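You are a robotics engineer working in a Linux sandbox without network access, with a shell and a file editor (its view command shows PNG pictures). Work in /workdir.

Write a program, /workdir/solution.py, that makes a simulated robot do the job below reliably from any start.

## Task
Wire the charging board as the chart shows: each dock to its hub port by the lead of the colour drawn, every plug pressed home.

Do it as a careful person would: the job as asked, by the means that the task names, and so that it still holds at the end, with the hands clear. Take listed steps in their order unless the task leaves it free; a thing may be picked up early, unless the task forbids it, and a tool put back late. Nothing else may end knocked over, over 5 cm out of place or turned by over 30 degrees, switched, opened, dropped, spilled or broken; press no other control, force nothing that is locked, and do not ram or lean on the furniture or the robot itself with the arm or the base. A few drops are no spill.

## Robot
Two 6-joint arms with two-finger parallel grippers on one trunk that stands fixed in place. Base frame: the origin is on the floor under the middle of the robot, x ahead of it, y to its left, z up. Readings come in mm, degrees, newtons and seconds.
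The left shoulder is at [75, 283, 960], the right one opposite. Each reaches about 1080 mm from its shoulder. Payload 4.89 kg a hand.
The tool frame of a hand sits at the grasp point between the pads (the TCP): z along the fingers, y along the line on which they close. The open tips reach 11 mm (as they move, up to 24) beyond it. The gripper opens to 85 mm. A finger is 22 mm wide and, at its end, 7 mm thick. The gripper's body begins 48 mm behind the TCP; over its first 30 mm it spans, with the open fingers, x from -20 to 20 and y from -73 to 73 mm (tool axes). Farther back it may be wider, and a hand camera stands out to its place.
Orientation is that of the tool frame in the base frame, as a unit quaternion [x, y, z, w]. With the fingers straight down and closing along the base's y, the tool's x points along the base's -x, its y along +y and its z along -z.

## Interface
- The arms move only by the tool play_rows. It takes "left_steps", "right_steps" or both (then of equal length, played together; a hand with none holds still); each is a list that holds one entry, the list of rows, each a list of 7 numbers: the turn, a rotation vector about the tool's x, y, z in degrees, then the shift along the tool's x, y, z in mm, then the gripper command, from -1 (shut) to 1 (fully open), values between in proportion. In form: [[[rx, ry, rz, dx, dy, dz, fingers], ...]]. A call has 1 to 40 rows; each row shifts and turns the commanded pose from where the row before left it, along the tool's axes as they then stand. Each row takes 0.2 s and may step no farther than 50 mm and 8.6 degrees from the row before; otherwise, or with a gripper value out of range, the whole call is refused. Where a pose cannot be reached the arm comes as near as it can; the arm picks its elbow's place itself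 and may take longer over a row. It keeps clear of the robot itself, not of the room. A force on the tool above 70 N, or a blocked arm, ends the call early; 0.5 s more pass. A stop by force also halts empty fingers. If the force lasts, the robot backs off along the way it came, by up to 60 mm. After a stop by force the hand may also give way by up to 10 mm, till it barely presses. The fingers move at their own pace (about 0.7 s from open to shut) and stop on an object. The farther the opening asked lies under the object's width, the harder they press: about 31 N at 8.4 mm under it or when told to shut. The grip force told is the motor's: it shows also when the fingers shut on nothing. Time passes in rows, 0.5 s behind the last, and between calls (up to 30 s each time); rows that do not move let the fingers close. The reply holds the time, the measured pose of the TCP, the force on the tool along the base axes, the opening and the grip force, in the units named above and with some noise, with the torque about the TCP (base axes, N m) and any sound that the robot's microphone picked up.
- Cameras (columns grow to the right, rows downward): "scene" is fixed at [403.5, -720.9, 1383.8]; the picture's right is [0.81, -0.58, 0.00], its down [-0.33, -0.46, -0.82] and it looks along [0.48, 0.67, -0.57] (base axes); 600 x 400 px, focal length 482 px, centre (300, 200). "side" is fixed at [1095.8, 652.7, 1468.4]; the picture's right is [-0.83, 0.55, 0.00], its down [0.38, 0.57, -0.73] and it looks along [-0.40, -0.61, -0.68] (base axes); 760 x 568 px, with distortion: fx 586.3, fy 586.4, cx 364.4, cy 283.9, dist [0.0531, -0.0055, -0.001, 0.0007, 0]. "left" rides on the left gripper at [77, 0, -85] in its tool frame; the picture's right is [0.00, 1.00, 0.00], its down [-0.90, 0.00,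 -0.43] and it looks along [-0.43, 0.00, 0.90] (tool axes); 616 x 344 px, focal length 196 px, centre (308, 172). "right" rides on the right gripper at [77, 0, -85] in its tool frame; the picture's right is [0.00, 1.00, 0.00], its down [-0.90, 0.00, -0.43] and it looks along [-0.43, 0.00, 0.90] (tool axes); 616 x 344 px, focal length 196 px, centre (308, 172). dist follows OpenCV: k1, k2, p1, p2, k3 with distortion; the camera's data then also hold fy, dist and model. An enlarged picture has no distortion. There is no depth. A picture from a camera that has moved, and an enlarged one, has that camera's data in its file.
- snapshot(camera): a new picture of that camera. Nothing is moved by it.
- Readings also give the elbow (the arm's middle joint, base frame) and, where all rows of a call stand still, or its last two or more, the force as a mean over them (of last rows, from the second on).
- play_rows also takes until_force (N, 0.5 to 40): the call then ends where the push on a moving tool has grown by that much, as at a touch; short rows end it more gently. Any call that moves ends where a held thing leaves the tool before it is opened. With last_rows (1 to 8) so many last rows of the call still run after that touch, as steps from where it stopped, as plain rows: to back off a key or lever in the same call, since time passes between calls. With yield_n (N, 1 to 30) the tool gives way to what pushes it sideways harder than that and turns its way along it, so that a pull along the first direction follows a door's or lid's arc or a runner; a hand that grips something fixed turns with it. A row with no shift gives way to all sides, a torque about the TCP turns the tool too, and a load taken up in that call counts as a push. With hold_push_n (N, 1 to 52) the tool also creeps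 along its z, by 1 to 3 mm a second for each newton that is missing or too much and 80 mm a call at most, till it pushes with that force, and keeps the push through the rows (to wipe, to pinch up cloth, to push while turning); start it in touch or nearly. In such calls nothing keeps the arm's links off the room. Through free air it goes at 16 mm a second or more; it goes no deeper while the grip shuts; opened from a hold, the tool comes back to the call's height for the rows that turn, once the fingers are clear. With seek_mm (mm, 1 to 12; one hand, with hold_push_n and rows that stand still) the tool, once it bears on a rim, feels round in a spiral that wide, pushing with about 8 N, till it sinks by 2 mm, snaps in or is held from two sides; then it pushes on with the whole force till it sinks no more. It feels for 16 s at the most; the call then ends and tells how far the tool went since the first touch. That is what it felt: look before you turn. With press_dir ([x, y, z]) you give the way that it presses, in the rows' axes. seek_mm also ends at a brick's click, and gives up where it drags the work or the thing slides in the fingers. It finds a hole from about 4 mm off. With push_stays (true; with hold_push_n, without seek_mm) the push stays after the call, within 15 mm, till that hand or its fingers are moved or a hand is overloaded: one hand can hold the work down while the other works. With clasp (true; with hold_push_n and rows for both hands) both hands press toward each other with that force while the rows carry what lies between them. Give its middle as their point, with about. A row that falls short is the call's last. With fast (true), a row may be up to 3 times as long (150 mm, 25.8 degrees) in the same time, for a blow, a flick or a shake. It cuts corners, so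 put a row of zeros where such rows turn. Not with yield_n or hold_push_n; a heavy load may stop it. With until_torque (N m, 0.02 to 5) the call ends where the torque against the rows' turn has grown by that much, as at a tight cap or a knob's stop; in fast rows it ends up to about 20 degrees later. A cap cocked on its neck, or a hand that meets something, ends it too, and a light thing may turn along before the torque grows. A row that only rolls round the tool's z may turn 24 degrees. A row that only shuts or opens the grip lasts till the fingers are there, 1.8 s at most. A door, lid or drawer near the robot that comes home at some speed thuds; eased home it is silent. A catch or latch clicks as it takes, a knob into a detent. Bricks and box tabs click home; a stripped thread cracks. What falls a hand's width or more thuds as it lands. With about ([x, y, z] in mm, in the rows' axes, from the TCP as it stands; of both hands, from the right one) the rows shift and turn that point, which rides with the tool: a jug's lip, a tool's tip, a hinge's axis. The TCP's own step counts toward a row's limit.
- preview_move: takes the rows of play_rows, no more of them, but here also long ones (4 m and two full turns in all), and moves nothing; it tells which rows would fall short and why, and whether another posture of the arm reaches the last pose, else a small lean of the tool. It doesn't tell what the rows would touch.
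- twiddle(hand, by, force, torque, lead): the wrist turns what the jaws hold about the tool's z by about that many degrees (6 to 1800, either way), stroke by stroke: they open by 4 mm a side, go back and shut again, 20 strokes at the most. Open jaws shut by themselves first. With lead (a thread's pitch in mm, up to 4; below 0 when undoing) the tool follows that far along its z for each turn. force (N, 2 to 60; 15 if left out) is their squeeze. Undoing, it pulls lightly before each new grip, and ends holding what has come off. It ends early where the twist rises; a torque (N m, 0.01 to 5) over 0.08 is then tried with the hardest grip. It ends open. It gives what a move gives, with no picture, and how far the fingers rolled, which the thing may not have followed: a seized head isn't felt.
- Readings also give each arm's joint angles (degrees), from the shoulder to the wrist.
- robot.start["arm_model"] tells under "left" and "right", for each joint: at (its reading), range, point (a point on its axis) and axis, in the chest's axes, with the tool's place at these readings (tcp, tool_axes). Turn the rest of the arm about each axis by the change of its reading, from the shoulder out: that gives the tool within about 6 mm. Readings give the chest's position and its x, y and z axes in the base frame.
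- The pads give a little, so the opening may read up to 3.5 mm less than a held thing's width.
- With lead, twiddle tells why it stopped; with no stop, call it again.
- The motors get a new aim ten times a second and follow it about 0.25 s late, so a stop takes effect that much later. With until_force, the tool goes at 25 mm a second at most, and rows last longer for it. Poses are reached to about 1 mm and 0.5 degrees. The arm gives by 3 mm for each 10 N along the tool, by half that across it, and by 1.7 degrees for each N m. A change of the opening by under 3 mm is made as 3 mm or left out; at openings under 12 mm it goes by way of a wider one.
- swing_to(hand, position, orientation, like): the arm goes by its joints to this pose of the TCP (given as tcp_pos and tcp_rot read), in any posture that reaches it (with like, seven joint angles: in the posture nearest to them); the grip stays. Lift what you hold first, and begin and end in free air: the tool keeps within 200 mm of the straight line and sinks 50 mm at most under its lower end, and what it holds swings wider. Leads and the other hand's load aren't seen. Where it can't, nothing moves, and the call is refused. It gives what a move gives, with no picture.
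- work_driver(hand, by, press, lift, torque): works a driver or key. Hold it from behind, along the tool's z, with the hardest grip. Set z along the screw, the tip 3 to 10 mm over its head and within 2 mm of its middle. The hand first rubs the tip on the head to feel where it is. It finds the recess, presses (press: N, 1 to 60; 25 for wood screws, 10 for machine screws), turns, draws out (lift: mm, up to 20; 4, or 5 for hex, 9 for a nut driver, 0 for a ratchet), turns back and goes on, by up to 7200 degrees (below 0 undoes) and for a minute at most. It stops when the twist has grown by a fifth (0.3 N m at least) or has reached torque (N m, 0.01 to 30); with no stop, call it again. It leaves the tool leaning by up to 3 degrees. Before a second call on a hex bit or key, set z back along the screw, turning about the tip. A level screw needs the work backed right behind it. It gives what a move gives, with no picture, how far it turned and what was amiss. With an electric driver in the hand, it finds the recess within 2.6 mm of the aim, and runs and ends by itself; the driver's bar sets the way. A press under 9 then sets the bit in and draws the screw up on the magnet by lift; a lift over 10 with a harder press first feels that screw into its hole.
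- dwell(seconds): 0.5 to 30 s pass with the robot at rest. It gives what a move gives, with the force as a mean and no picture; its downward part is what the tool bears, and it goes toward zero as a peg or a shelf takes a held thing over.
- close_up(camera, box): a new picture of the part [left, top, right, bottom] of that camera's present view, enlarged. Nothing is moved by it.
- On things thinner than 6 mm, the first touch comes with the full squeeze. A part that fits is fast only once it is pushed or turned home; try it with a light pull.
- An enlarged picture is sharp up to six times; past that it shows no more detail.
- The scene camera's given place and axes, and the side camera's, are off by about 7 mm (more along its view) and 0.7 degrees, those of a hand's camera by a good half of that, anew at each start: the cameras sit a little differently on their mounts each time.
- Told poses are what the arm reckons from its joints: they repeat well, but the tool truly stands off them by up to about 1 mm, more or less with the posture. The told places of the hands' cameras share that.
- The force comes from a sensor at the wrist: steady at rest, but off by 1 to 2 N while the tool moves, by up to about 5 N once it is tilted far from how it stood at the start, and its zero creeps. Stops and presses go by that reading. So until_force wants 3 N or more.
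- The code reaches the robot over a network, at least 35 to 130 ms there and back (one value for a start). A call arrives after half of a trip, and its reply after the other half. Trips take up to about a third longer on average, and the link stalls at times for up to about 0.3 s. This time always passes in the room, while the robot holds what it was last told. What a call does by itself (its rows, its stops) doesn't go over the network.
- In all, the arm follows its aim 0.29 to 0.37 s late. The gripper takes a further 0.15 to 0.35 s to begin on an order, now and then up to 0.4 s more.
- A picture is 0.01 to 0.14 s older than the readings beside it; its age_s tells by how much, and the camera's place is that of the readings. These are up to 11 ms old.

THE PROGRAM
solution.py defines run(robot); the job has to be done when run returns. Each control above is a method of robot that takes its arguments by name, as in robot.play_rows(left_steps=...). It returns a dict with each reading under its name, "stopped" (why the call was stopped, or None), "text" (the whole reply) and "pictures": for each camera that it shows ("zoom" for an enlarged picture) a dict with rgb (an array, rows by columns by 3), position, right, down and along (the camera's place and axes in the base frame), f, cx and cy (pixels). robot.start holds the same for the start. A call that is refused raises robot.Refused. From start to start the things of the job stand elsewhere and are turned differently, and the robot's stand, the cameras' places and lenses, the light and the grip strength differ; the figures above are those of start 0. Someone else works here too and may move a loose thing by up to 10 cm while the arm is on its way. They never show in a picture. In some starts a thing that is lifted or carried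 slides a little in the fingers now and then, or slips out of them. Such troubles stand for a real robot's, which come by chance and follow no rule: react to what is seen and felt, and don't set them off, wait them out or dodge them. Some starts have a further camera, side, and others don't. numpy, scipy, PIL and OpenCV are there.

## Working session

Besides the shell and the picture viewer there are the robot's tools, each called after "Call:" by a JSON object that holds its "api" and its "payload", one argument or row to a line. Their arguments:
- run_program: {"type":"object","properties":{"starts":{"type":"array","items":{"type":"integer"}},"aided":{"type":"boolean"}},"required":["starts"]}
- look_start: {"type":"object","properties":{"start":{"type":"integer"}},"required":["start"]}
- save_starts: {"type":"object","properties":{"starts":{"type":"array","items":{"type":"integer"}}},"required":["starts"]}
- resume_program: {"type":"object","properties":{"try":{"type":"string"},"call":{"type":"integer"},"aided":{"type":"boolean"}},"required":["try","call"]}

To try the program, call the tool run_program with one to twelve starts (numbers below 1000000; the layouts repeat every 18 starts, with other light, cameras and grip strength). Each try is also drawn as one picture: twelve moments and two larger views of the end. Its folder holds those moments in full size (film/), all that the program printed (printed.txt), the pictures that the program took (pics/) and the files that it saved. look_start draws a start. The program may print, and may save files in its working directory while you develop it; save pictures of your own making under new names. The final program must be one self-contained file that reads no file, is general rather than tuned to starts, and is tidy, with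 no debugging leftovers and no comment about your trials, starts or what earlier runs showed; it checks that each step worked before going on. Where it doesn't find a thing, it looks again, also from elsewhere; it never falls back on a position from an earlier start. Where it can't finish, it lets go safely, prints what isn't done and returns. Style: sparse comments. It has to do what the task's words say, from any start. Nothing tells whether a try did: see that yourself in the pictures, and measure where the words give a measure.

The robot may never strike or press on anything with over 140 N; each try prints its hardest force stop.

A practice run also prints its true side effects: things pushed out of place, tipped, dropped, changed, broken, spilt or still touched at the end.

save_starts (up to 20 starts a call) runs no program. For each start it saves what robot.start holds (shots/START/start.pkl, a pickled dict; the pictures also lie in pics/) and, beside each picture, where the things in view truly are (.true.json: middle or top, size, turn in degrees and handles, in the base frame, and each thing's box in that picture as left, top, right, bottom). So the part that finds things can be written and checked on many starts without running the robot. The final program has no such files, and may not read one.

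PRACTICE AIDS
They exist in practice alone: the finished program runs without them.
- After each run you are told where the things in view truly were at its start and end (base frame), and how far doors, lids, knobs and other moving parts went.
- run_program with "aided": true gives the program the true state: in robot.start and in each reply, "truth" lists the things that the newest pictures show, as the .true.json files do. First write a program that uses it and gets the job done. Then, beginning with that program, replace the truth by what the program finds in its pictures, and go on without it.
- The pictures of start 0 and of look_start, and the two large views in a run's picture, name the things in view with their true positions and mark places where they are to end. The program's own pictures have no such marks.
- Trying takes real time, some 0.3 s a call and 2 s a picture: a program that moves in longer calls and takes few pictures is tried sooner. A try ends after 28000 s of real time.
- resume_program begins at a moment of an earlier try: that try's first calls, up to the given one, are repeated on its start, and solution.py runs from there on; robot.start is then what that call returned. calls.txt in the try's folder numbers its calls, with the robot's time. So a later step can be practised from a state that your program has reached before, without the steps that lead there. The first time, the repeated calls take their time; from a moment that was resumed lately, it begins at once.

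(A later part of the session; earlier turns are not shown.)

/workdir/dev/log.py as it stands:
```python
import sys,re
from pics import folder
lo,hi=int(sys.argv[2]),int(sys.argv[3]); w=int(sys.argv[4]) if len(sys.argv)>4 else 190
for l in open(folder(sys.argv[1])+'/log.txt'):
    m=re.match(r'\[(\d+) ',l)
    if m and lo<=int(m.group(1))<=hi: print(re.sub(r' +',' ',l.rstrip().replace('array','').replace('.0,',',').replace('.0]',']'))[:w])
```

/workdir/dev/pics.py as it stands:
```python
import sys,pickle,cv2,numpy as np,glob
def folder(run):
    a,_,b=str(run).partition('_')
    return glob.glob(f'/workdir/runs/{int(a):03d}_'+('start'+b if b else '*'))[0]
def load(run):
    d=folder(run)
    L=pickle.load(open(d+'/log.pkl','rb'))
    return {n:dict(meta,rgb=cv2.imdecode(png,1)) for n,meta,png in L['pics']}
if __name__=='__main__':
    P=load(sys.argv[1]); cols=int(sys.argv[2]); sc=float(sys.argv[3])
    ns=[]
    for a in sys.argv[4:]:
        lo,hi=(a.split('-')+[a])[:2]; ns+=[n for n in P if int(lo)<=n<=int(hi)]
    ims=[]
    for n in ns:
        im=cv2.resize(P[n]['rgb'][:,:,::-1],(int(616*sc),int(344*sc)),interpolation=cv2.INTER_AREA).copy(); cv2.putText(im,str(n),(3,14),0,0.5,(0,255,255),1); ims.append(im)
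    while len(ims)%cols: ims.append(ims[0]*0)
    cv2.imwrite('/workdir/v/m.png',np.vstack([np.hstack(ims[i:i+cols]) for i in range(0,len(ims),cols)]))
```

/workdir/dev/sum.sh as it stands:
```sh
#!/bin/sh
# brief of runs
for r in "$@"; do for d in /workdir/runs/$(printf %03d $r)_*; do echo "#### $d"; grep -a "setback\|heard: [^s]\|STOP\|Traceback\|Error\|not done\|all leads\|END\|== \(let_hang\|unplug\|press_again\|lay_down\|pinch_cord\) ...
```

```bash
cd /workdir && ls runs | tail -30; for d in runs/023_* runs/025_*; do echo $d; grep -a "push 11\|push 22" $d/log.txt | sed 's/nudge.*tip/tip/' | awk '{printf "%s ", $0; if (NR%4==0) print ""}' | sed 's/  */ /g' | head -8; done | cut -c1-220 | head -60
```

```text
012_start0
013_start0
014_start0
015_start0
016_start0
017_start1
017_start2
017_start3
017_start4
018_start3
019_start3
020_start5
020_start8
020_start9
021_start8
022_start11
022_start13
022_start8
023_start11
023_start13
023_start8
024_start11
025_start24
025_start25
025_start28
025_start30
025_start32
025_start33
026_start28
027_start0
runs/023_start11
[53 123s] push 11 True tip [ 0.25 0.01 -3.72] [54 125s] push 22 True tip [ 0.45 -0.02 -7.32] [63 138s] push 11 True tip [-0.22 0.07 -3.8 ] [64 140s] push 22 True tip [ 0.22 -0.12 -9.03] 
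[95 218s] push 11 True tip [ 0.12 -0.7 -1.16] [96 220s] push 22 True tip [ 0.09 -0.31 -2.78] [136 327s] push 11 True tip [ 0.12 -0.24 -3.17] [137 330s] push 22 True tip [ 0.07 0.08 -7.31] 
[146 342s] push 11 True tip [-0.09 0.41 -4.1 ] [147 344s] push 22 True tip [-0.11 0.41 -8.98] [186 429s] push 11 True tip [-0.1 0.23 -4.11] [187 431s] push 22 True tip [-0.04 0.2 -8.92] 
[196 444s] push 11 True tip [ 0.53 0.17 -4.84] [197 446s] push 22 True tip [ 0.68 -0. -9.37] [228 517s] push 11 True tip [ 0.12 -0.15 -2.93] [229 519s] push 22 True tip [ 0.08 -0.02 -7.13] 
[238 531s] push 11 True tip [-0.31 -0.11 -0.8 ] [239 534s] push 22 True tip [ 0.16 0.31 -9.12] [465 906s] push 11 True tip [-0.37 0.2 -4.07] [466 908s] push 22 True tip [-0.13 0.14 -8.8 ] 
[475 921s] push 11 True tip [-0.5 0.45 -0.22] [476 923s] push 22 True tip [-0.35 0.23 -9.27] runs/023_start13
[51 124s] push 11 True tip [-0.1 0.06 -3.75] [52 125s] push 22 True tip [ 0.09 0.06 -7.62] [61 139s] push 11 True tip [ 0.25 -0.07 -4.53] [62 141s] push 22 True tip [ 0.61 -0.17 -9.35] 
[108 264s] push 11 True tip [-0.17 0.37 -2.82] [109 266s] push 22 True tip [ 0.15 0.05 -7.34] [118 279s] push 11 True tip [ 0.55 0.47 -3.91] [119 281s] push 22 True tip [ 0.88 0.13 -8.98] 
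[150 358s] push 11 True tip [ 0.77 -0.57 -1.63] [151 360s] push 22 True tip [ 0.63 0.19 -7.28] [160 373s] push 11 True tip [ 0.17 0.14 -4.45] [161 376s] push 22 True tip [ 0.58 0.14 -9.36] 
[192 450s] push 11 True tip [ 1.47 0.63 -4.6 ] [193 452s] push 22 True tip [ 1.57 0.84 -9.2 ] [202 466s] push 11 True tip [ 0.56 0.23 -5.64] [203 468s] push 22 True tip [ 1.01 0.11 -10.17] 
[234 544s] push 11 True tip [-0.38 -0.37 0.4 ] [235 546s] push 22 True tip [-0.27 -0.07 -8.93] [244 559s] push 11 True tip [ 0.41 -0.03 -4.86] [245 561s] push 22 True tip [ 0.28 0.08 -9.42] 
runs/023_start8
[51 116s] push 11 True tip [ 0.64 0.27 -3.52] [52 118s] push 22 True tip [ 0.62 0.45 -7.4 ] [61 131s] push 11 True tip [-0.12 -0.21 -4.12] [62 133s] push 22 True tip [ 0.32 -0.21 -9.05] 
[93 204s] push 11 True tip [ 0.29 -0.08 -3.17] [94 206s] push 22 True tip [ 0.49 -0.03 -7.27] [103 218s] push 11 True tip [-0.27 0.05 -3.46] [104 220s] push 22 True tip [ 0.15 0.09 -8.83] 
[135 296s] push 11 True tip [-1.45 -0.12 -0.77] [136 298s] push 22 True tip [-0.15 0.12 -9.26] [145 311s] push 11 True tip [-0.13 -0.41 -2.93] [146 313s] push 22 True tip [ 0. -0.37 -8.21] 
[177 382s] push 11 True tip [ 0.08 0.67 -1.35] [178 385s] push 22 True tip [ 0.75 -0.09 -7.52] [187 397s] push 11 True tip [ 0.2 -0.06 -3.94] [188 399s] push 22 True tip [ 0.86 -0.11 -9.45] 
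[262 577s] push 11 True tip [ 0.69 -0.1 -4.48] [263 580s] push 22 True tip [ 0.6 0.03 -9.11] [272 592s] push 11 True tip [ 0.09 -0.33 -3.86] [273 594s] push 22 True tip [ 0.45 -0.01 -9.09] 
runs/025_start24
[51 121s] push 11 True tip [-0.53 -0.1 0.45] [52 123s] push 22 True tip [-0.63 -0.08 -1.33] [60 130s] push 11 True tip [ 0. -0.02 -1.68] [61 132s] push 22 True tip [ 0.01 -0. -1.7 ] 
[64 136s] push 11 True tip [ 0.95 -0.75 -1.77] [67 139s] push 11 True tip [-1.52 0.25 -0.82] [73 144s] push 11 True tip [ 0.03 1.17 -0.94] [76 148s] push 11 True tip [-0.1 -1.23 -1.23] 
[79 151s] push 11 True tip [ 2.47 0.07 -1.01] [82 155s] push 11 True tip [-2.71 0.58 -0.91] [103 229s] push 11 True tip [ 0.26 -0.02 -2.9 ] [104 231s] push 22 True tip [-0.27 -0.11 -7.07] 
[113 243s] push 11 True tip [ 0.52 -0.03 -3.69] [114 246s] push 22 True tip [ 1.02 -0.16 -8.92] [145 322s] push 11 True tip [-0.38 -0.22 -0.8 ] [146 324s] push 22 True tip [ 0.37 0.18 -1.18] 
[152 329s] push 11 True tip [ 0.11 -0.65 -0.44] [153 331s] push 22 True tip [ 1.08 0.22 -4.21] [163 346s] push 11 True tip [-0.05 -0.29 -4.54] [164 348s] push 22 True tip [ 0.19 -0.33 -9.17] 
[195 423s] push 11 True tip [-0.27 -0.43 -3.72] [196 425s] push 22 True tip [-0.24 -0.4 -7.13] [230 515s] push 11 True tip [ 0.44 -0.19 -3.36] [231 517s] push 22 True tip [ 0.13 -0.22 -6.88] 
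[240 530s] push 11 True tip [ 0.04 0.05 -3.55] [241 532s] push 22 True tip [-0.02 0.07 -8.91] [282 619s] push 11 True tip [-1. -0.05 0.32] [283 621s] push 22 True tip [-0.82 -0.11 -8.67] 
[317 713s] push 11 True tip [ 1.12 -0.16 -5.37] [318 715s] push 22 True tip [ 1.17 -0.02 -9.89] [327 727s] push 11 True tip [-0.68 -0.08 -4.68] [328 730s] push 22 True tip [-0.48 -0.2 -8.99] 
runs/025_start25
[51 118s] push 11 True tip [-0.39 0.12 -3.83] [52 120s] push 22 True tip [-0.22 -0.12 -7.99] [61 132s] push 11 True tip [ 0.48 -0.37 -3.52] [62 134s] push 22 True tip [ 0.68 -0.35 -9.02] 
[104 228s] push 11 True tip [ 1.2 0.11 -3.18] [105 230s] push 22 True tip [ 1.16 -0.06 -7.36] [114 242s] push 11 True tip [-0.12 0.31 -3.54] [115 244s] push 22 True tip [ 0.6 0.23 -8.95] 
[146 317s] push 11 True tip [ 0.42 0.21 -1.36] [147 319s] push 22 True tip [ 0.46 -0.27 -7.86] [156 332s] push 11 True tip [ 1.46 -0.12 -5.4 ] [157 334s] push 22 True tip [ 2.11 -0.08 -10.15] 
[188 406s] push 11 True tip [ 0.21 -0.46 -3.74] [189 408s] push 22 True tip [ 0.29 -0.4 -8.9 ] [198 421s] push 11 True tip [-0.11 0.12 -4. ] [199 423s] push 22 True tip [ 0.36 0.4 -9.46] 
[230 497s] push 11 True tip [-0.65 0.97 1.04] [231 500s] push 22 True tip [-0.2 0.13 -8.81] [240 512s] push 11 True tip [ 0.11 0.37 -4.49] [241 514s] push 22 True tip [ 0.46 0. -9.19] 
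runs/025_start28
[51 127s] push 11 True tip [ 0.61 0.21 -3.58] [52 129s] push 22 True tip [ 0.44 -0.29 -7.05] [61 143s] push 11 True tip [ 0.35 -0.42 -4.19] [62 145s] push 22 True tip [ 0.5 -0.11 -9.36] 
[93 223s] push 11 True tip [ 0.12 -0.03 -3.47] [94 226s] push 22 True tip [ 0.09 0.1 -7.25] [103 239s] push 11 True tip [ 0.36 0.24 -4.2 ] [104 241s] push 22 True tip [ 0.53 -0.08 -9.23] 
[144 338s] push 11 True tip [-0.53 -0.08 0.34] [145 340s] push 22 True tip [-0.12 0.02 -7.21] [154 354s] push 11 True tip [-0.24 0.06 -4.36] [155 356s] push 22 True tip [ -0.07 -0.16 -11.03] 
[186 434s] push 11 True tip [ 1.2 -0.25 -5.8 ] [187 437s] push 22 True tip [ 1.62 -0.19 -9.91] [196 451s] push 11 True tip [ 0.69 0.09 -5.28] [197 453s] push 22 True tip [ 0.46 0.05 -9.55] 
[228 529s] push 11 True tip [-1.23 -0.09 0.2 ] [229 531s] push 22 True tip [-0.93 -0.11 -8.8 ] [238 545s] push 11 True tip [-0. 0.16 -5.7 ] [239 547s] push 22 True tip [ 0.04 -0.06 -9.84] 
runs/025_start30
[51 125s] push 11 True tip [ 0.82 0.61 -1.12] [52 127s] push 22 True tip [ 1.32 0.11 -4.12] [88 203s] push 11 True tip [ 0.34 -0.29 -3.5 ] [89 204s] push 22 True tip [ 0.61 -0.32 -7.36] 
[98 217s] push 11 True tip [ 0.3 0.12 -4.43] [99 219s] push 22 True tip [ 0.96 0.3 -8.89] [130 292s] push 11 True tip [ 0.43 -0.11 -4.37] [131 293s] push 22 True tip [ 0.53 -0.08 -7.32] 
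[140 306s] push 11 True tip [-0.23 0.04 -3.9 ] [141 308s] push 22 True tip [ 0.31 -0.09 -9.22] [190 446s] push 11 True tip [-0.09 0.15 -2.67] [191 448s] push 22 True tip [ 0.28 0.11 -7.16] 
[200 462s] push 11 True tip [ 0.18 -0.21 -4.81] [201 464s] push 22 True tip [ 0.41 -0.15 -9.43] [232 534s] push 11 True tip [-0.75 -0.14 -4.45] [233 536s] push 22 True tip [ 0.03 -0.36 -9.24] 
[242 550s] push 11 True tip [ 0.42 0.07 -4.78] [243 552s] push 22 True tip [ 0.83 -0.27 -10.14] [367 819s] push 11 True tip [-0.37 -0.07 -4.79] [368 821s] push 22 True tip [-0.2 0.14 -9.19] 
[377 834s] push 11 True tip [-0.68 -0.09 0.52] [378 836s] push 22 True tip [-0.14 -0.47 -0.27] [412 922s] push 11 True tip [-0.68 -0.17 0.67] [413 924s] push 22 True tip [-0.44 -0.18 -8.76] 
[422 936s] push 11 True tip [-0.58 -0.25 -0.01] [423 938s] push 22 True tip [-0.26 -0.33 -9.44] runs/025_start32
[51 119s] push 11 True tip [ 0.67 -0.16 -3.5 ] [52 121s] push 22 True tip [ 0.45 -0.09 -7.09] [61 133s] push 11 True tip [ 0.52 -0.2 -4.39] [62 135s] push 22 True tip [ 0.54 -0.02 -9.28] 
[93 213s] push 11 True tip [ 0.5 0.46 -3.96] [94 214s] push 22 True tip [ 0.42 0.6 -3.88] [100 220s] push 11 True tip [ 0.81 0.02 -3.66] [101 222s] push 22 True tip [ 0.67 0.06 -3.72] 
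[104 225s] push 11 True tip [ 1.46 0.51 -3.69] [105 227s] push 22 True tip [ 1.41 0.43 -3.66] [108 231s] push 11 True tip [-0.69 0.04 -3.86] [109 233s] push 22 True tip [-0.64 0.11 -3.89] 
[115 238s] push 11 True tip [ 0.5 1.08 -3.19] [116 240s] push 22 True tip [ 0.46 1.05 -3.25] [119 244s] push 11 True tip [ 0.06 -1.77 -3.63] [120 246s] push 22 True tip [-0.16 -1.77 -3.61] 
[123 249s] push 11 True tip [ 2.96 -0.36 -3.63] [124 251s] push 22 True tip [ 2.86 -0.36 -3.63] [127 255s] push 11 True tip [-3.24 0.23 -3.63] [128 257s] push 22 True tip [-3.14 0.23 -3.63] 
[252 558s] push 11 True tip [ 0.28 0.23 -3.29] [253 560s] push 22 True tip [ 0.26 0.3 -7.19] [262 572s] push 11 True tip [-0.55 -0.32 0.43] [263 574s] push 22 True tip [-0.63 0.06 -8.63] 
[295 653s] push 11 True tip [ 1.39 0.17 -5.16] [296 655s] push 22 True tip [ 1.25 0.11 -9.59] [305 668s] push 11 True tip [0.13 0.33 0.12] [306 670s] push 22 True tip [ 1.15 0.43 -0.74] 
[342 760s] push 11 True tip [-0.31 -0.14 0.89] [343 762s] push 22 True tip [-0.16 0.18 -8.51] [352 775s] push 11 True tip [ 0.55 0.06 -4.33] [353 777s] push 22 True tip [ 0.55 0.11 -8.83] 
runs/025_start33
[51 124s] push 11 True tip [ 0.28 0.37 -1.14] [52 126s] push 22 True tip [ 0.36 0. -8.89] [61 139s] push 11 True tip [-0.13 -0.35 -4.34] [62 141s] push 22 True tip [ 0.99 -0.17 -9.55] 
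[111 294s] push 11 True tip [ 0.24 0.09 -3.66] [112 296s] push 22 True tip [ 0.32 -0.03 -7.87] [121 310s] push 11 True tip [ 0.72 -0.2 -5.32] [122 312s] push 22 True tip [ 1.39 0.08 -9.71] 
[153 393s] push 11 True tip [-0.23 -0.27 -3.87] [154 395s] push 22 True tip [-0.2 -0.24 -6.99] [163 408s] push 11 True tip [ 0.21 -0.13 -4.03] [164 410s] push 22 True tip [ 0.64 -0.11 -9.06] 
[195 487s] push 11 True tip [-0.27 0.04 -4.26] [196 489s] push 22 True tip [-0.13 -0.17 -9.19] [205 502s] push 11 True tip [ 0.5 0.31 -4.35] [206 505s] push 22 True tip [ 0.78 0.19 -9.52] 
```

```bash
cd /workdir && dev/sum.sh 23 25 | cut -c1-150 | head -120; grep -ah " open [0-9]" runs/02[0-6]_*/log.txt | grep -a grip | awk '{print $5}' | sort -n | uniq -c | awk '{printf "%s:%s ", $2, $1}'
```

```text
#### /workdir/runs/023_start11
[104 233s] !! setback the blue plug needs a new grip
[104 233s] == unplug  blue
[110 242s]    ~ heard: pop
[111 242s] == let_hang right blue
[256 560s] !! setback the fingers have met something
[271 579s] !! setback the fingers have met something
[286 599s] !! setback the fingers have met something
[297 613s] !! setback the fingers have met something
[312 633s] !! setback the fingers have met something
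[323 648s] !! setback the green plug is not where it was
[338 668s] !! setback the fingers have met something
[349 682s] !! setback the fingers have met something
[360 696s] !! setback the fingers have met something
[376 717s] !! setback the fingers have closed to 0.0 mm, not on the green plug
[391 737s] !! setback the fingers have met something
[407 758s] !! setback the fingers have closed to 0.0 mm, not on the green plug
[438 817s] == let_hang left green
all leads are home
[488 940s] END pics 175 cpu 65
pushes: 11:11 22:11 28:1 34:0
#### /workdir/runs/023_start13
[81 186s] !! setback the loose purple plug is not in sight
[86 202s] !! setback the loose purple plug is not in sight
all leads are home
[257 578s] END pics 87 cpu 33
pushes: 11:10 22:10 28:0 34:0
#### /workdir/runs/023_start8
[207 438s] !! setback the loose orange plug is not in sight
[212 454s] !! setback the loose orange plug is not in sight
[217 467s] !! setback the loose orange plug is not in sight
[217 467s] == lay_down left orange
[240 516s] !! setback the loose orange plug is not in sight
all leads are home
[285 611s] END pics 96 cpu 33
pushes: 11:10 22:10 28:0 34:0
#### /workdir/runs/025_start24
[83 156s] !! setback the red plug needs a new grip
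[83 156s] == let_hang left red
[203 435s] !! setback the blue plug needs a new grip
[203 435s] == unplug  blue
[209 444s]    ~ heard: pop
[210 444s] == let_hang right blue
[290 631s] !! setback the orange plug needs a new grip
[290 631s] == unplug  orange
[296 641s]    ~ heard: pop
[297 641s] == let_hang left orange
all leads are home
[390 845s] END pics 125 cpu 38
pushes: 11:21 22:15 28:2 34:0
#### /workdir/runs/025_start25
[87 184s] !! setback the fingers have closed to 15.3 mm, not on the purple plug
all leads are home
[253 530s] END pics 84 cpu 31
pushes: 11:10 22:10 28:0 34:0
#### /workdir/runs/025_start28
[127 290s] !! setback the blue plug is not where it was
all leads are home
[251 565s] END pics 85 cpu 32
pushes: 11:10 22:10 28:0 34:0
#### /workdir/runs/025_start30
[54 132s]    STOP stopped in row 9 (left hand): the force on the tool passed its limit at 70 N (the readings are from after the stop); the commanded p
[57 135s] == press_again  red
[61 140s]    STOP stopped in row 1 (left hand): the held thing left the tool; the commanded pose is now the measured one
[63 142s] !! setback the fingers have closed to 0.0 mm, not on the red plug
[63 142s] == press_again  red
[69 150s] !! setback the fingers have closed to 0.0 mm, not on the red plug
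[69 150s] == press_again  red
[71 152s] !! setback the red plug is not in its socket
[170 381s] !! setback the blue plug needs a new grip
[170 381s] == let_hang right blue
[236 544s]    ~ heard: pop
[253 565s] == unplug  blue
[259 574s]    ~ heard: pop
[273 601s] !! setback the loose blue plug is not in sight
[286 624s] !! setback the loose blue plug is not in sight
[299 648s] !! setback the loose blue plug is not in sight
[299 648s] == lay_down right blue
[322 704s] !! setback no free way for the arms
[327 721s] !! setback no free way for the arms
[327 721s] == lay_down right blue
[385 843s] !! setback the green plug needs a new grip
[385 843s] == unplug  green
[391 853s]    ~ heard: pop
[392 853s] == let_hang left green
[433 955s] == pinch_cord  blue
[439 966s] == lay_down right blue
[468 1032s] !! setback the blue plug is not where it was
[478 1056s]    ~ left hand out of reach, approached as far as the arm can: row 9 (row 9: the arm would meet the robot's body; short by 16.0 mm and 5.0
[480 1057s]    ~ left hand out of reach, approached as far as the arm can: row 1 (row 1: the arm would meet the robot's body; short by 9.0 mm and 1.0 
[483 1061s]    ~ left hand out of reach, approached as far as the arm can: row 1 (row 1: the arm would meet the robot's body; short by 40.0 mm and 0.0
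[483 1061s] !! setback the fingers have closed to 0.0 mm, not on the blue plug
[497 1085s] == let_hang right blue
[514 1136s] == let_hang left blue
[527 1185s]    ~ left hand out of reach, approached as far as the arm can: row 18 (row 18: the arm would meet the robot's body; short by 5.0 mm and 5.
[528 1185s] !! setback the blue plug is not where it was
[536 1207s]    ~ left hand out of reach, approached as far as the arm can: row 17 (row 17: the arm would meet the robot's body; short by 5.0 mm and 4.
[537 1207s] !! setback the blue plug is not where it was
[545 1229s]    ~ left hand out of reach, approached as far as the arm can: row 16 (row 16: the arm would meet the robot's body; short by 10.0 mm and 7
[547 1230s]    ~ left hand out of reach, approached as far as the arm can: row 1 (row 1: the arm would meet the robot's body; short by 6.0 mm and 6.0 
[550 1234s]    ~ left hand out of reach, approached as far as the arm can: row 1 (row 1: the arm would meet the robot's body; short by 36.0 mm and 0.0
[550 1234s] !! setback the fingers have closed to 0.0 mm, not on the blue plug
Traceback (most recent call last):
  File "solution.py", line 1579, in _setback
    if LOG['n'] == MAXSET + 1: raise RuntimeError('too many setbacks')
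RuntimeError: too many setbacks
giving up: too many setbacks
[550 1234s] == lay_down right blue
not done: the blue lead (hub plug loose, dock plug loose)
[557 1253s] END pics 187 cpu 60
pushes: 11:13 22:13 28:2 34:2
#### /workdir/runs/025_start32
[129 258s] !! setback the purple plug needs a new grip
[129 258s] == let_hang right purple
[141 299s] !! setback the purple plug is not where it was
[142 305s]    ~ heard: thud
[150 320s] !! setback the purple plug is not where it was
[150 320s] == lay_down left purple
[173 376s] !! setback the loose purple plug hangs the wrong way round
[178 392s] !! setback the loose purple plug hangs the wrong way round
9.2:1 9.4:2 10.0:1 10.8:24 10.9:2 11.1:1 11.2:33 11.3:1 12.7:12 12.8:28 12.9:11 13.0:5 13.1:10 13.2:22 13.3:6 14.5:1 14.8:13 15.1:1 15.2:3 16.6:13 16.7:11 16.8:83 16.9:9 17.1:2 17.2:19 17.3:10 17.5:1 19.2:1 
```

```bash
cd /workdir && python dev/log.py 25_33 44 64 170; grep -a "proud red" runs/025_start33/log.txt; grep -a -B1 "proud red \[101" runs/025_start33/log.txt | cut -c1-150; for d in runs/02[0-6]_*; do echo $d $(grep -ac "heard: snap" $d/log.txt) $(grep -a "heard" $d/log.txt | sed 's/.*heard//' | sort | uniq -c | tr '\n' ' '); done
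```

```text
[44 97s] fit 1 purple 13 moved [ 0. 0.35 0.14 0.01 0.01 -0.05] score 0.76 cov 0.99
[44 97s] right open 15.2 29.8 grip [ 3.27 -0.35 17.84] slant 34.5 front 9.5 fit True
[44 97s] == plug_in right purple
[47 120s] socket [ 101. -160. 0.] off [0.44 0.22 0. ] score 0.91
[48 120s] socket [ 101. -160. 0.] off [-0.07 -0.09 0. ] score 0.92
[48 120s] fit 2 purple 13 moved [ 0. 0. 0. -0. 0. -0.] score 0.00 cov 0.99 [ 765.85 -170.45 816.62] tilt 0.4 []
[48 120s] right open 14.8 30.2 grip [ 3.27 -0.35 17.84] slant 34.5 front 9.5 fit False
[48 120s] fit 1 purple 13 moved [ 0.44 -0.67 0.26 0.01 -0.19 0.04] score 0.79 cov 1.00
[48 120s] right open 14.8 30.2 grip [ 3.74 0.31 18.06] slant 34.7 front 9.0 fit True
[51 124s] push 11 True nudge [0.03 0.23 0. ] tool [ 757.7 -169.7 818.8] err [ 0.75 -0.85 0. ] F [-0.9, -0.2, 0.7] tip [ 0.28 0.37 -1.14]
[52 126s] ~ heard: snap
[52 126s] push 22 True nudge 0 tool [ 758. -170. 811.1] err [ 1.05 -1.15 0. ] F [-0.6, 0.3, 0.1] tip [ 0.36 0. -8.89]
[54 129s] == plug_in left purple
[57 135s] socket [ 0. -42. 0.] off [ 0.44 -0.15 0. ] score 0.96
[58 135s] socket [ 0. -42. 0.] off [ 0.57 -0.58 0. ] score 0.93
[58 135s] fit 2 purple 17 moved [ 1.72 0.27 1.22 0. -0.17 0.03] score 0.89 cov 0.99 [660.18 -51.94 816.55] tilt 0.2 []
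[58 135s] left open 16.7 29.7 grip [-3.58 0.62 25.09] slant 35.3 front 7.5 fit True
[61 139s] push 11 True nudge [-0.15 0.39 0. ] tool [645.3 -52.6 818.7] err [-1.54 -0.61 0. ] F [1, 0.5, -1.4] tip [-0.13 -0.35 -4.34]
[62 141s] ~ heard: snap
[62 141s] push 22 True nudge 0 tool [646. -52.2 813.3] err [-0.84 -0.21 0. ] F [1.6, 0.2, -0.4] tip [ 0.99 -0.17 -9.55]
[64 144s] == pick_up red
[252 611s]   proud red [101. 160.   0.] inf
[254 613s]   proud red [ 0. 42.  0.] 1.67
[260 623s]   proud red [ 0. 42.  0.] 2.11
[267 633s]   proud red [ 0. 42.  0.] -0.23
[271 638s]   proud red [ 0. 42.  0.] 0.25
[308 724s]   proud red [101. 160.   0.] 0.42
[310 726s]   proud red [ 0. 42.  0.] -0.03
[252 611s]   fit 1 red 13 moved [0. 0. 0. 0. 0. 0.] score 0.25 cov 0.00
[252 611s]   proud red [101. 160.   0.] inf
--
[308 724s]   fit 1 red 13 moved [-0.34  2.08 -0.06 -0.22 -0.3  -6.9 ] score 0.45 cov 0.98
[308 724s]   proud red [101. 160.   0.] 0.42
runs/020_start5 10 10 : snap
runs/020_start8 8 8 : snap
runs/020_start9 10 10 : snap
runs/021_start8 0
runs/022_start11 0 2 : thud, thud
runs/022_start13 0
runs/022_start8 0
runs/023_start11 11 1 : pop 11 : snap
runs/023_start13 10 10 : snap
runs/023_start8 10 10 : snap
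runs/024_start11 2 2 : snap
runs/025_start24 12 2 : pop 12 : snap
runs/025_start25 10 10 : snap
runs/025_start28 10 10 : snap
runs/025_start30 11 3 : pop 11 : snap
runs/025_start32 7 3 : pop 7 : snap 1 : thud 1 : thud, thud
runs/025_start33 12 2 : pop 12 : snap
runs/026_start28 4 2 : snap 1 : snap | stopped in row 2 (left hand): it sank and bears again, or is held from two sides; the commanded pose is now the measured one 1 : snap | stopped in row 2 (right hand): it sank and bears again, or is held from two sides; the commanded pose is now the measured one
```

```bash
cd /workdir && python dev/log.py 25_33 240 312 170 | grep -v "socket \["
```

```text
[240 592s] ~ heard: pop
[240 592s] == plug_in left green
[244 598s] fit 2 green 17 moved [ 1.67 0.1 1.19 -0. -0.43 -0.02] score 0.85 cov 1.00 [662.98 72.66 815.65] tilt 0.8 []
[244 598s] left open 16.7 29.5 grip [-3.16 0.59 26.1 ] slant 35.7 front 6.6 fit True
[247 602s] push 11 True nudge [ 0.11 -0.35 0. ] tool [645.8 73.5 819.2] err [ 1.55 -2.09 0. ] F [1.1, 0, -2.3] tip [ 0.52 -0.1 -4.79]
[248 605s] ~ heard: snap
[248 605s] push 22 True nudge 0 tool [646.1 73.7 814.1] err [ 1.85 -1.89 0. ] F [0.5, 0.5, -0.5] tip [ 0.93 -0.18 -9.85]
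[250 607s] == inspect
[252 611s] fit 1 red 13 moved [0. 0. 0. 0. 0. 0.] score 0.25 cov 0.00
[252 611s] proud red [101. 160. 0.] inf
[252 611s] fit 1 green 11 moved [-0.26 -0.44 0.01 0.13 0.05 0.96] score 0.38 cov 0.98
[252 611s] proud green [101. 80. 0.] 0.27
[254 613s] fit 1 red 17 moved [-1.38 -3.34 -0.76 -0.2 -3.72 12.19] score 0.87 cov 1.00
[254 613s] proud red [ 0. 42. 0.] 1.67
[254 613s] fit 1 green 17 moved [-0.43 0.6 -0.26 -0.32 -1.18 -0.23] score 0.88 cov 1.00
[254 613s] proud green [ 0. 84. 0.] 0.44
[254 613s] fit 1 orange 17 moved [-0.31 0.17 -0.06 0.3 -0.28 -0.19] score 0.76 cov 1.00
[254 613s] proud orange [0. 0. 0.] 0.31
[254 613s] fit 1 purple 17 moved [-0.25 0.58 -0.21 0.33 -1.03 -0.59] score 0.80 cov 1.00
[254 613s] proud purple [ 0. -42. 0.] 0.25
[256 617s] fit 1 blue 17 moved [ 0.29 -0.18 -0.21 0.35 -1. 0.32] score 0.89 cov 1.00
[256 617s] proud blue [ 0. -84. 0.] -0.29
[258 619s] fit 1 orange 11 moved [ 0.53 0.08 -0.13 0.07 -0.65 -0.51] score 0.80 cov 1.00
[258 619s] proud orange [101. -80. 0.] -0.52
[258 619s] fit 1 blue 13 moved [ 0.47 0.16 -0.08 -0.03 -0.38 -0.21] score 0.73 cov 1.00
[258 619s] proud blue [101. 0. 0.] -0.47
[258 619s] fit 1 purple 13 moved [ 0.95 -0.42 -0.14 0.2 -0.69 0.41] score 0.72 cov 1.00
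[258 619s] proud purple [ 101. -160. 0.] -0.95
[258 619s] inspected [('red', 'started', 'loose'), ('orange', 'home', 'home'), ('green', 'home', 'home'), ('blue', 'home', 'home'), ('purple', 'home', 'home')]
[258 619s] == press_again red
[260 623s] fit 1 red 17 moved [-1.86 -3.32 0.22 0.34 0.88 11.78] score 0.95 cov 1.00
[260 623s] proud red [ 0. 42. 0.] 2.11
[263 626s] fit 1 red 17 moved [ 0.14 -0.39 -0.04 -0.01 0.11 0.16] score 0.95 cov 1.00
[263 626s] left open 17.3 29.4 grip [ 4.65 0.39 18.45] slant 34.9 front 8.2 fit True
[264 628s] push 22 True nudge 0 tool [656.1 31.5 813.1] err [ 0.82 -1. 0. ] F [2.1, 0.1, -0.8] tip [ 0.13 -0.51 -9.29]
[265 630s] push 28 True nudge 0 tool [656.2 31.4 810.6] err [ 0.92 -1.1 0. ] F [1.2, -0.3, -0.3] tip [ 0.33 -0.47 -11.77]
[266 633s] push 34 True nudge 0 tool [656.4 31.5 810.2] err [ 1.12 -1. 0. ] F [-0.4, 1.8, 1.8] tip [ 0.53 -0.51 -12.17]
[267 633s] fit 1 red 17 moved [ 0.23 0.29 -0. -0.07 -0.02 -0.75] score 0.74 cov 1.00
[267 633s] proud red [ 0. 42. 0.] -0.23
[269 636s] == unplug red
[271 638s] fit 1 red 17 moved [-0.25 0.5 0.02 -0.06 0.11 -0.23] score 0.95 cov 1.00
[271 638s] proud red [ 0. 42. 0.] 0.25
[274 641s] fit 1 red 17 moved [ 0.38 -0.12 0.19 -0.01 -0.11 0.14] score 0.94 cov 1.00
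[274 641s] left open 16.7 29.5 grip [ 4.25 0.12 18.23] slant 35.0 front 8.6 fit True
[275 643s] ~ heard: pop
[276 643s] fit 1 red 17 moved [-0.02 -0.23 -0.17 -0.01 0.12 0.09] score 0.97 cov 1.00
[276 643s] left open 16.7 30.1 grip [ 4.1 0.36 18.3 ] slant 34.9 front 8.6 fit True
[276 643s] == take_hanging left red
[281 661s] find_plugs [(13, ([670.14, -27.85, 989.36]), -29, ([-0.98, -0.01]), 0.96, 0.79)] []
[283 664s] fit 1 red 13 moved [-0. -0.1 -0.25 1.36 0.14 -0.36] score 0.93 cov 0.98
[286 667s] fit 1 red 13 moved [-0.01 -0.01 -0.22 0. -0.15 0.1 ] score 0.89 cov 0.98
[286 667s] right open 12.7 29.7 grip [ 3.87 0.01 18.96] slant 34.9 front 8.2 fit True
[286 667s] == plug_in right red
[290 695s] fit 2 red 13 moved [-0.38 -0.32 1.21 -0.01 0.75 0.14] score 0.80 cov 1.00 [766.89 149.24 817.22] tilt 0.9 []
[290 695s] right open 12.7 30.2 grip [ 4.65 0.34 17.96] slant 34.2 front 8.6 fit True
[293 699s] push 11 True nudge [0.2 0.12 0. ] tool [758.9 150.2 818.3] err [ 1.97 -1.06 0. ] F [-1.9, 0.7, 0.1] tip [-0.39 0.53 -2.22]
[294 701s] ~ heard: snap
[294 701s] push 22 True nudge 0 tool [759.1 149.9 813.5] err [ 2.17 -1.36 0. ] F [-0.8, 0.1, 0.5] tip [-0.19 0.16 -7.02]
[296 704s] == plug_in left red
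[300 710s] fit 2 red 17 moved [ 0.27 -0.37 -0.34 -0. 1.72 -0.09] score 0.76 cov 1.00 [663.84 32.41 818.23] tilt 1.4 []
[300 710s] left open 16.7 29.7 grip [ 3.98 0.72 18.72] slant 33.2 front 8.3 fit True
[303 714s] push 11 True nudge [-0.21 0.11 0. ] tool [657.1 31.5 817.4] err [ 1.6 -0.4 0. ] F [1.2, 0, -1.9] tip [ 0.85 -0.08 -5.12]
[304 717s] ~ heard: snap
[304 717s] push 22 True nudge 0 tool [656.7 31.7 813.1] err [ 1.2 -0.2 0. ] F [2.1, -0.1, -0.2] tip [ 0.69 0.18 -9.38]
[306 720s] == inspect
[308 724s] fit 1 red 13 moved [-0.34 2.08 -0.06 -0.22 -0.3 -6.9 ] score 0.45 cov 0.98
[308 724s] proud red [101. 160. 0.] 0.42
[308 724s] fit 1 green 11 moved [-0.39 -0.17 -0.07 0.52 -0.31 0.56] score 0.58 cov 0.93
[308 724s] proud green [101. 80. 0.] 0.39
[310 726s] fit 1 red 17 moved [ 0.03 0.41 -0.16 -0.35 -0.76 -0.05] score 0.90 cov 1.00
[310 726s] proud red [ 0. 42. 0.] -0.03
[310 726s] fit 1 green 17 moved [-0.02 0.74 -0.23 -0.61 -1.07 -0.6 ] score 0.87 cov 1.00
[310 726s] proud green [ 0. 84. 0.] 0.03
[310 726s] fit 1 orange 17 moved [ 0.04 0.2 0.07 0.09 0.34 -0.27] score 0.79 cov 1.00
[310 726s] proud orange [0. 0. 0.] -0.04
[310 726s] fit 1 purple 17 moved [-0.01 0.64 -0.19 0.21 -0.96 -0.73] score 0.82 cov 1.00
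[310 726s] proud purple [ 0. -42. 0.] 0.01
[312 730s] fit 1 blue 17 moved [ 0.62 -0.01 -0.23 0.13 -1.09 0.14] score 0.90 cov 1.00
[312 730s] proud blue [ 0. -84. 0.] -0.62
```

```bash
cd /workdir && ls runs/025_start33; cat runs/025_start33/printed.txt | tail -20; ls runs/025_start33/film | head -20
```

```text
calls.txt
film
film.png
log.pkl
log.txt
pics
printed.txt
solution.py
[91 214s] !! setback the red plug needs a new grip
[91 214s] == let_hang right red
[240 592s]    ~ heard: pop
[258 619s] == press_again  red
[269 636s] == unplug  red
[275 643s]    ~ heard: pop
all leads are home
[316 735s] END pics 105 cpu 35
00_0s.png
01_29s.png
02_59s.png
03_81s.png
04_126s.png
05_161s.png
06_239s.png
07_322s.png
08_408s.png
09_482s.png
10_613s.png
11_735s.png
```

```bash
cd /workdir && cat dev/pics.py; python dev/pics.py 25_33 3 1 308-312 && echo ok
```

```text
import sys,pickle,cv2,numpy as np,glob
def folder(run):
    a,_,b=str(run).partition('_')
    return glob.glob(f'/workdir/runs/{int(a):03d}_'+('start'+b if b else '*'))[0]
def load(run):
    d=folder(run)
    L=pickle.load(open(d+'/log.pkl','rb'))
    return {n:dict(meta,rgb=cv2.imdecode(png,1)) for n,meta,png in L['pics']}
if __name__=='__main__':
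    P=load(sys.argv[1]); cols=int(sys.argv[2]); sc=float(sys.argv[3])
    ns=[]
    for a in sys.argv[4:]:
        lo,hi=(a.split('-')+[a])[:2]; ns+=[n for n in P if int(lo)<=n<=int(hi)]
    ims=[]
    for n in ns:
        im=cv2.resize(P[n]['rgb'][:,:,::-1],(int(616*sc),int(344*sc)),interpolation=cv2.INTER_AREA).copy(); cv2.putText(im,str(n),(3,14),0,0.5,(0,255,255),1); ims.append(im)
    while len(ims)%cols: ims.append(ims[0]*0)
    cv2.imwrite('/workdir/v/m.png',np.vstack([np.hstack(ims[i:i+cols]) for i in range(0,len(ims),cols)]))
ok
```

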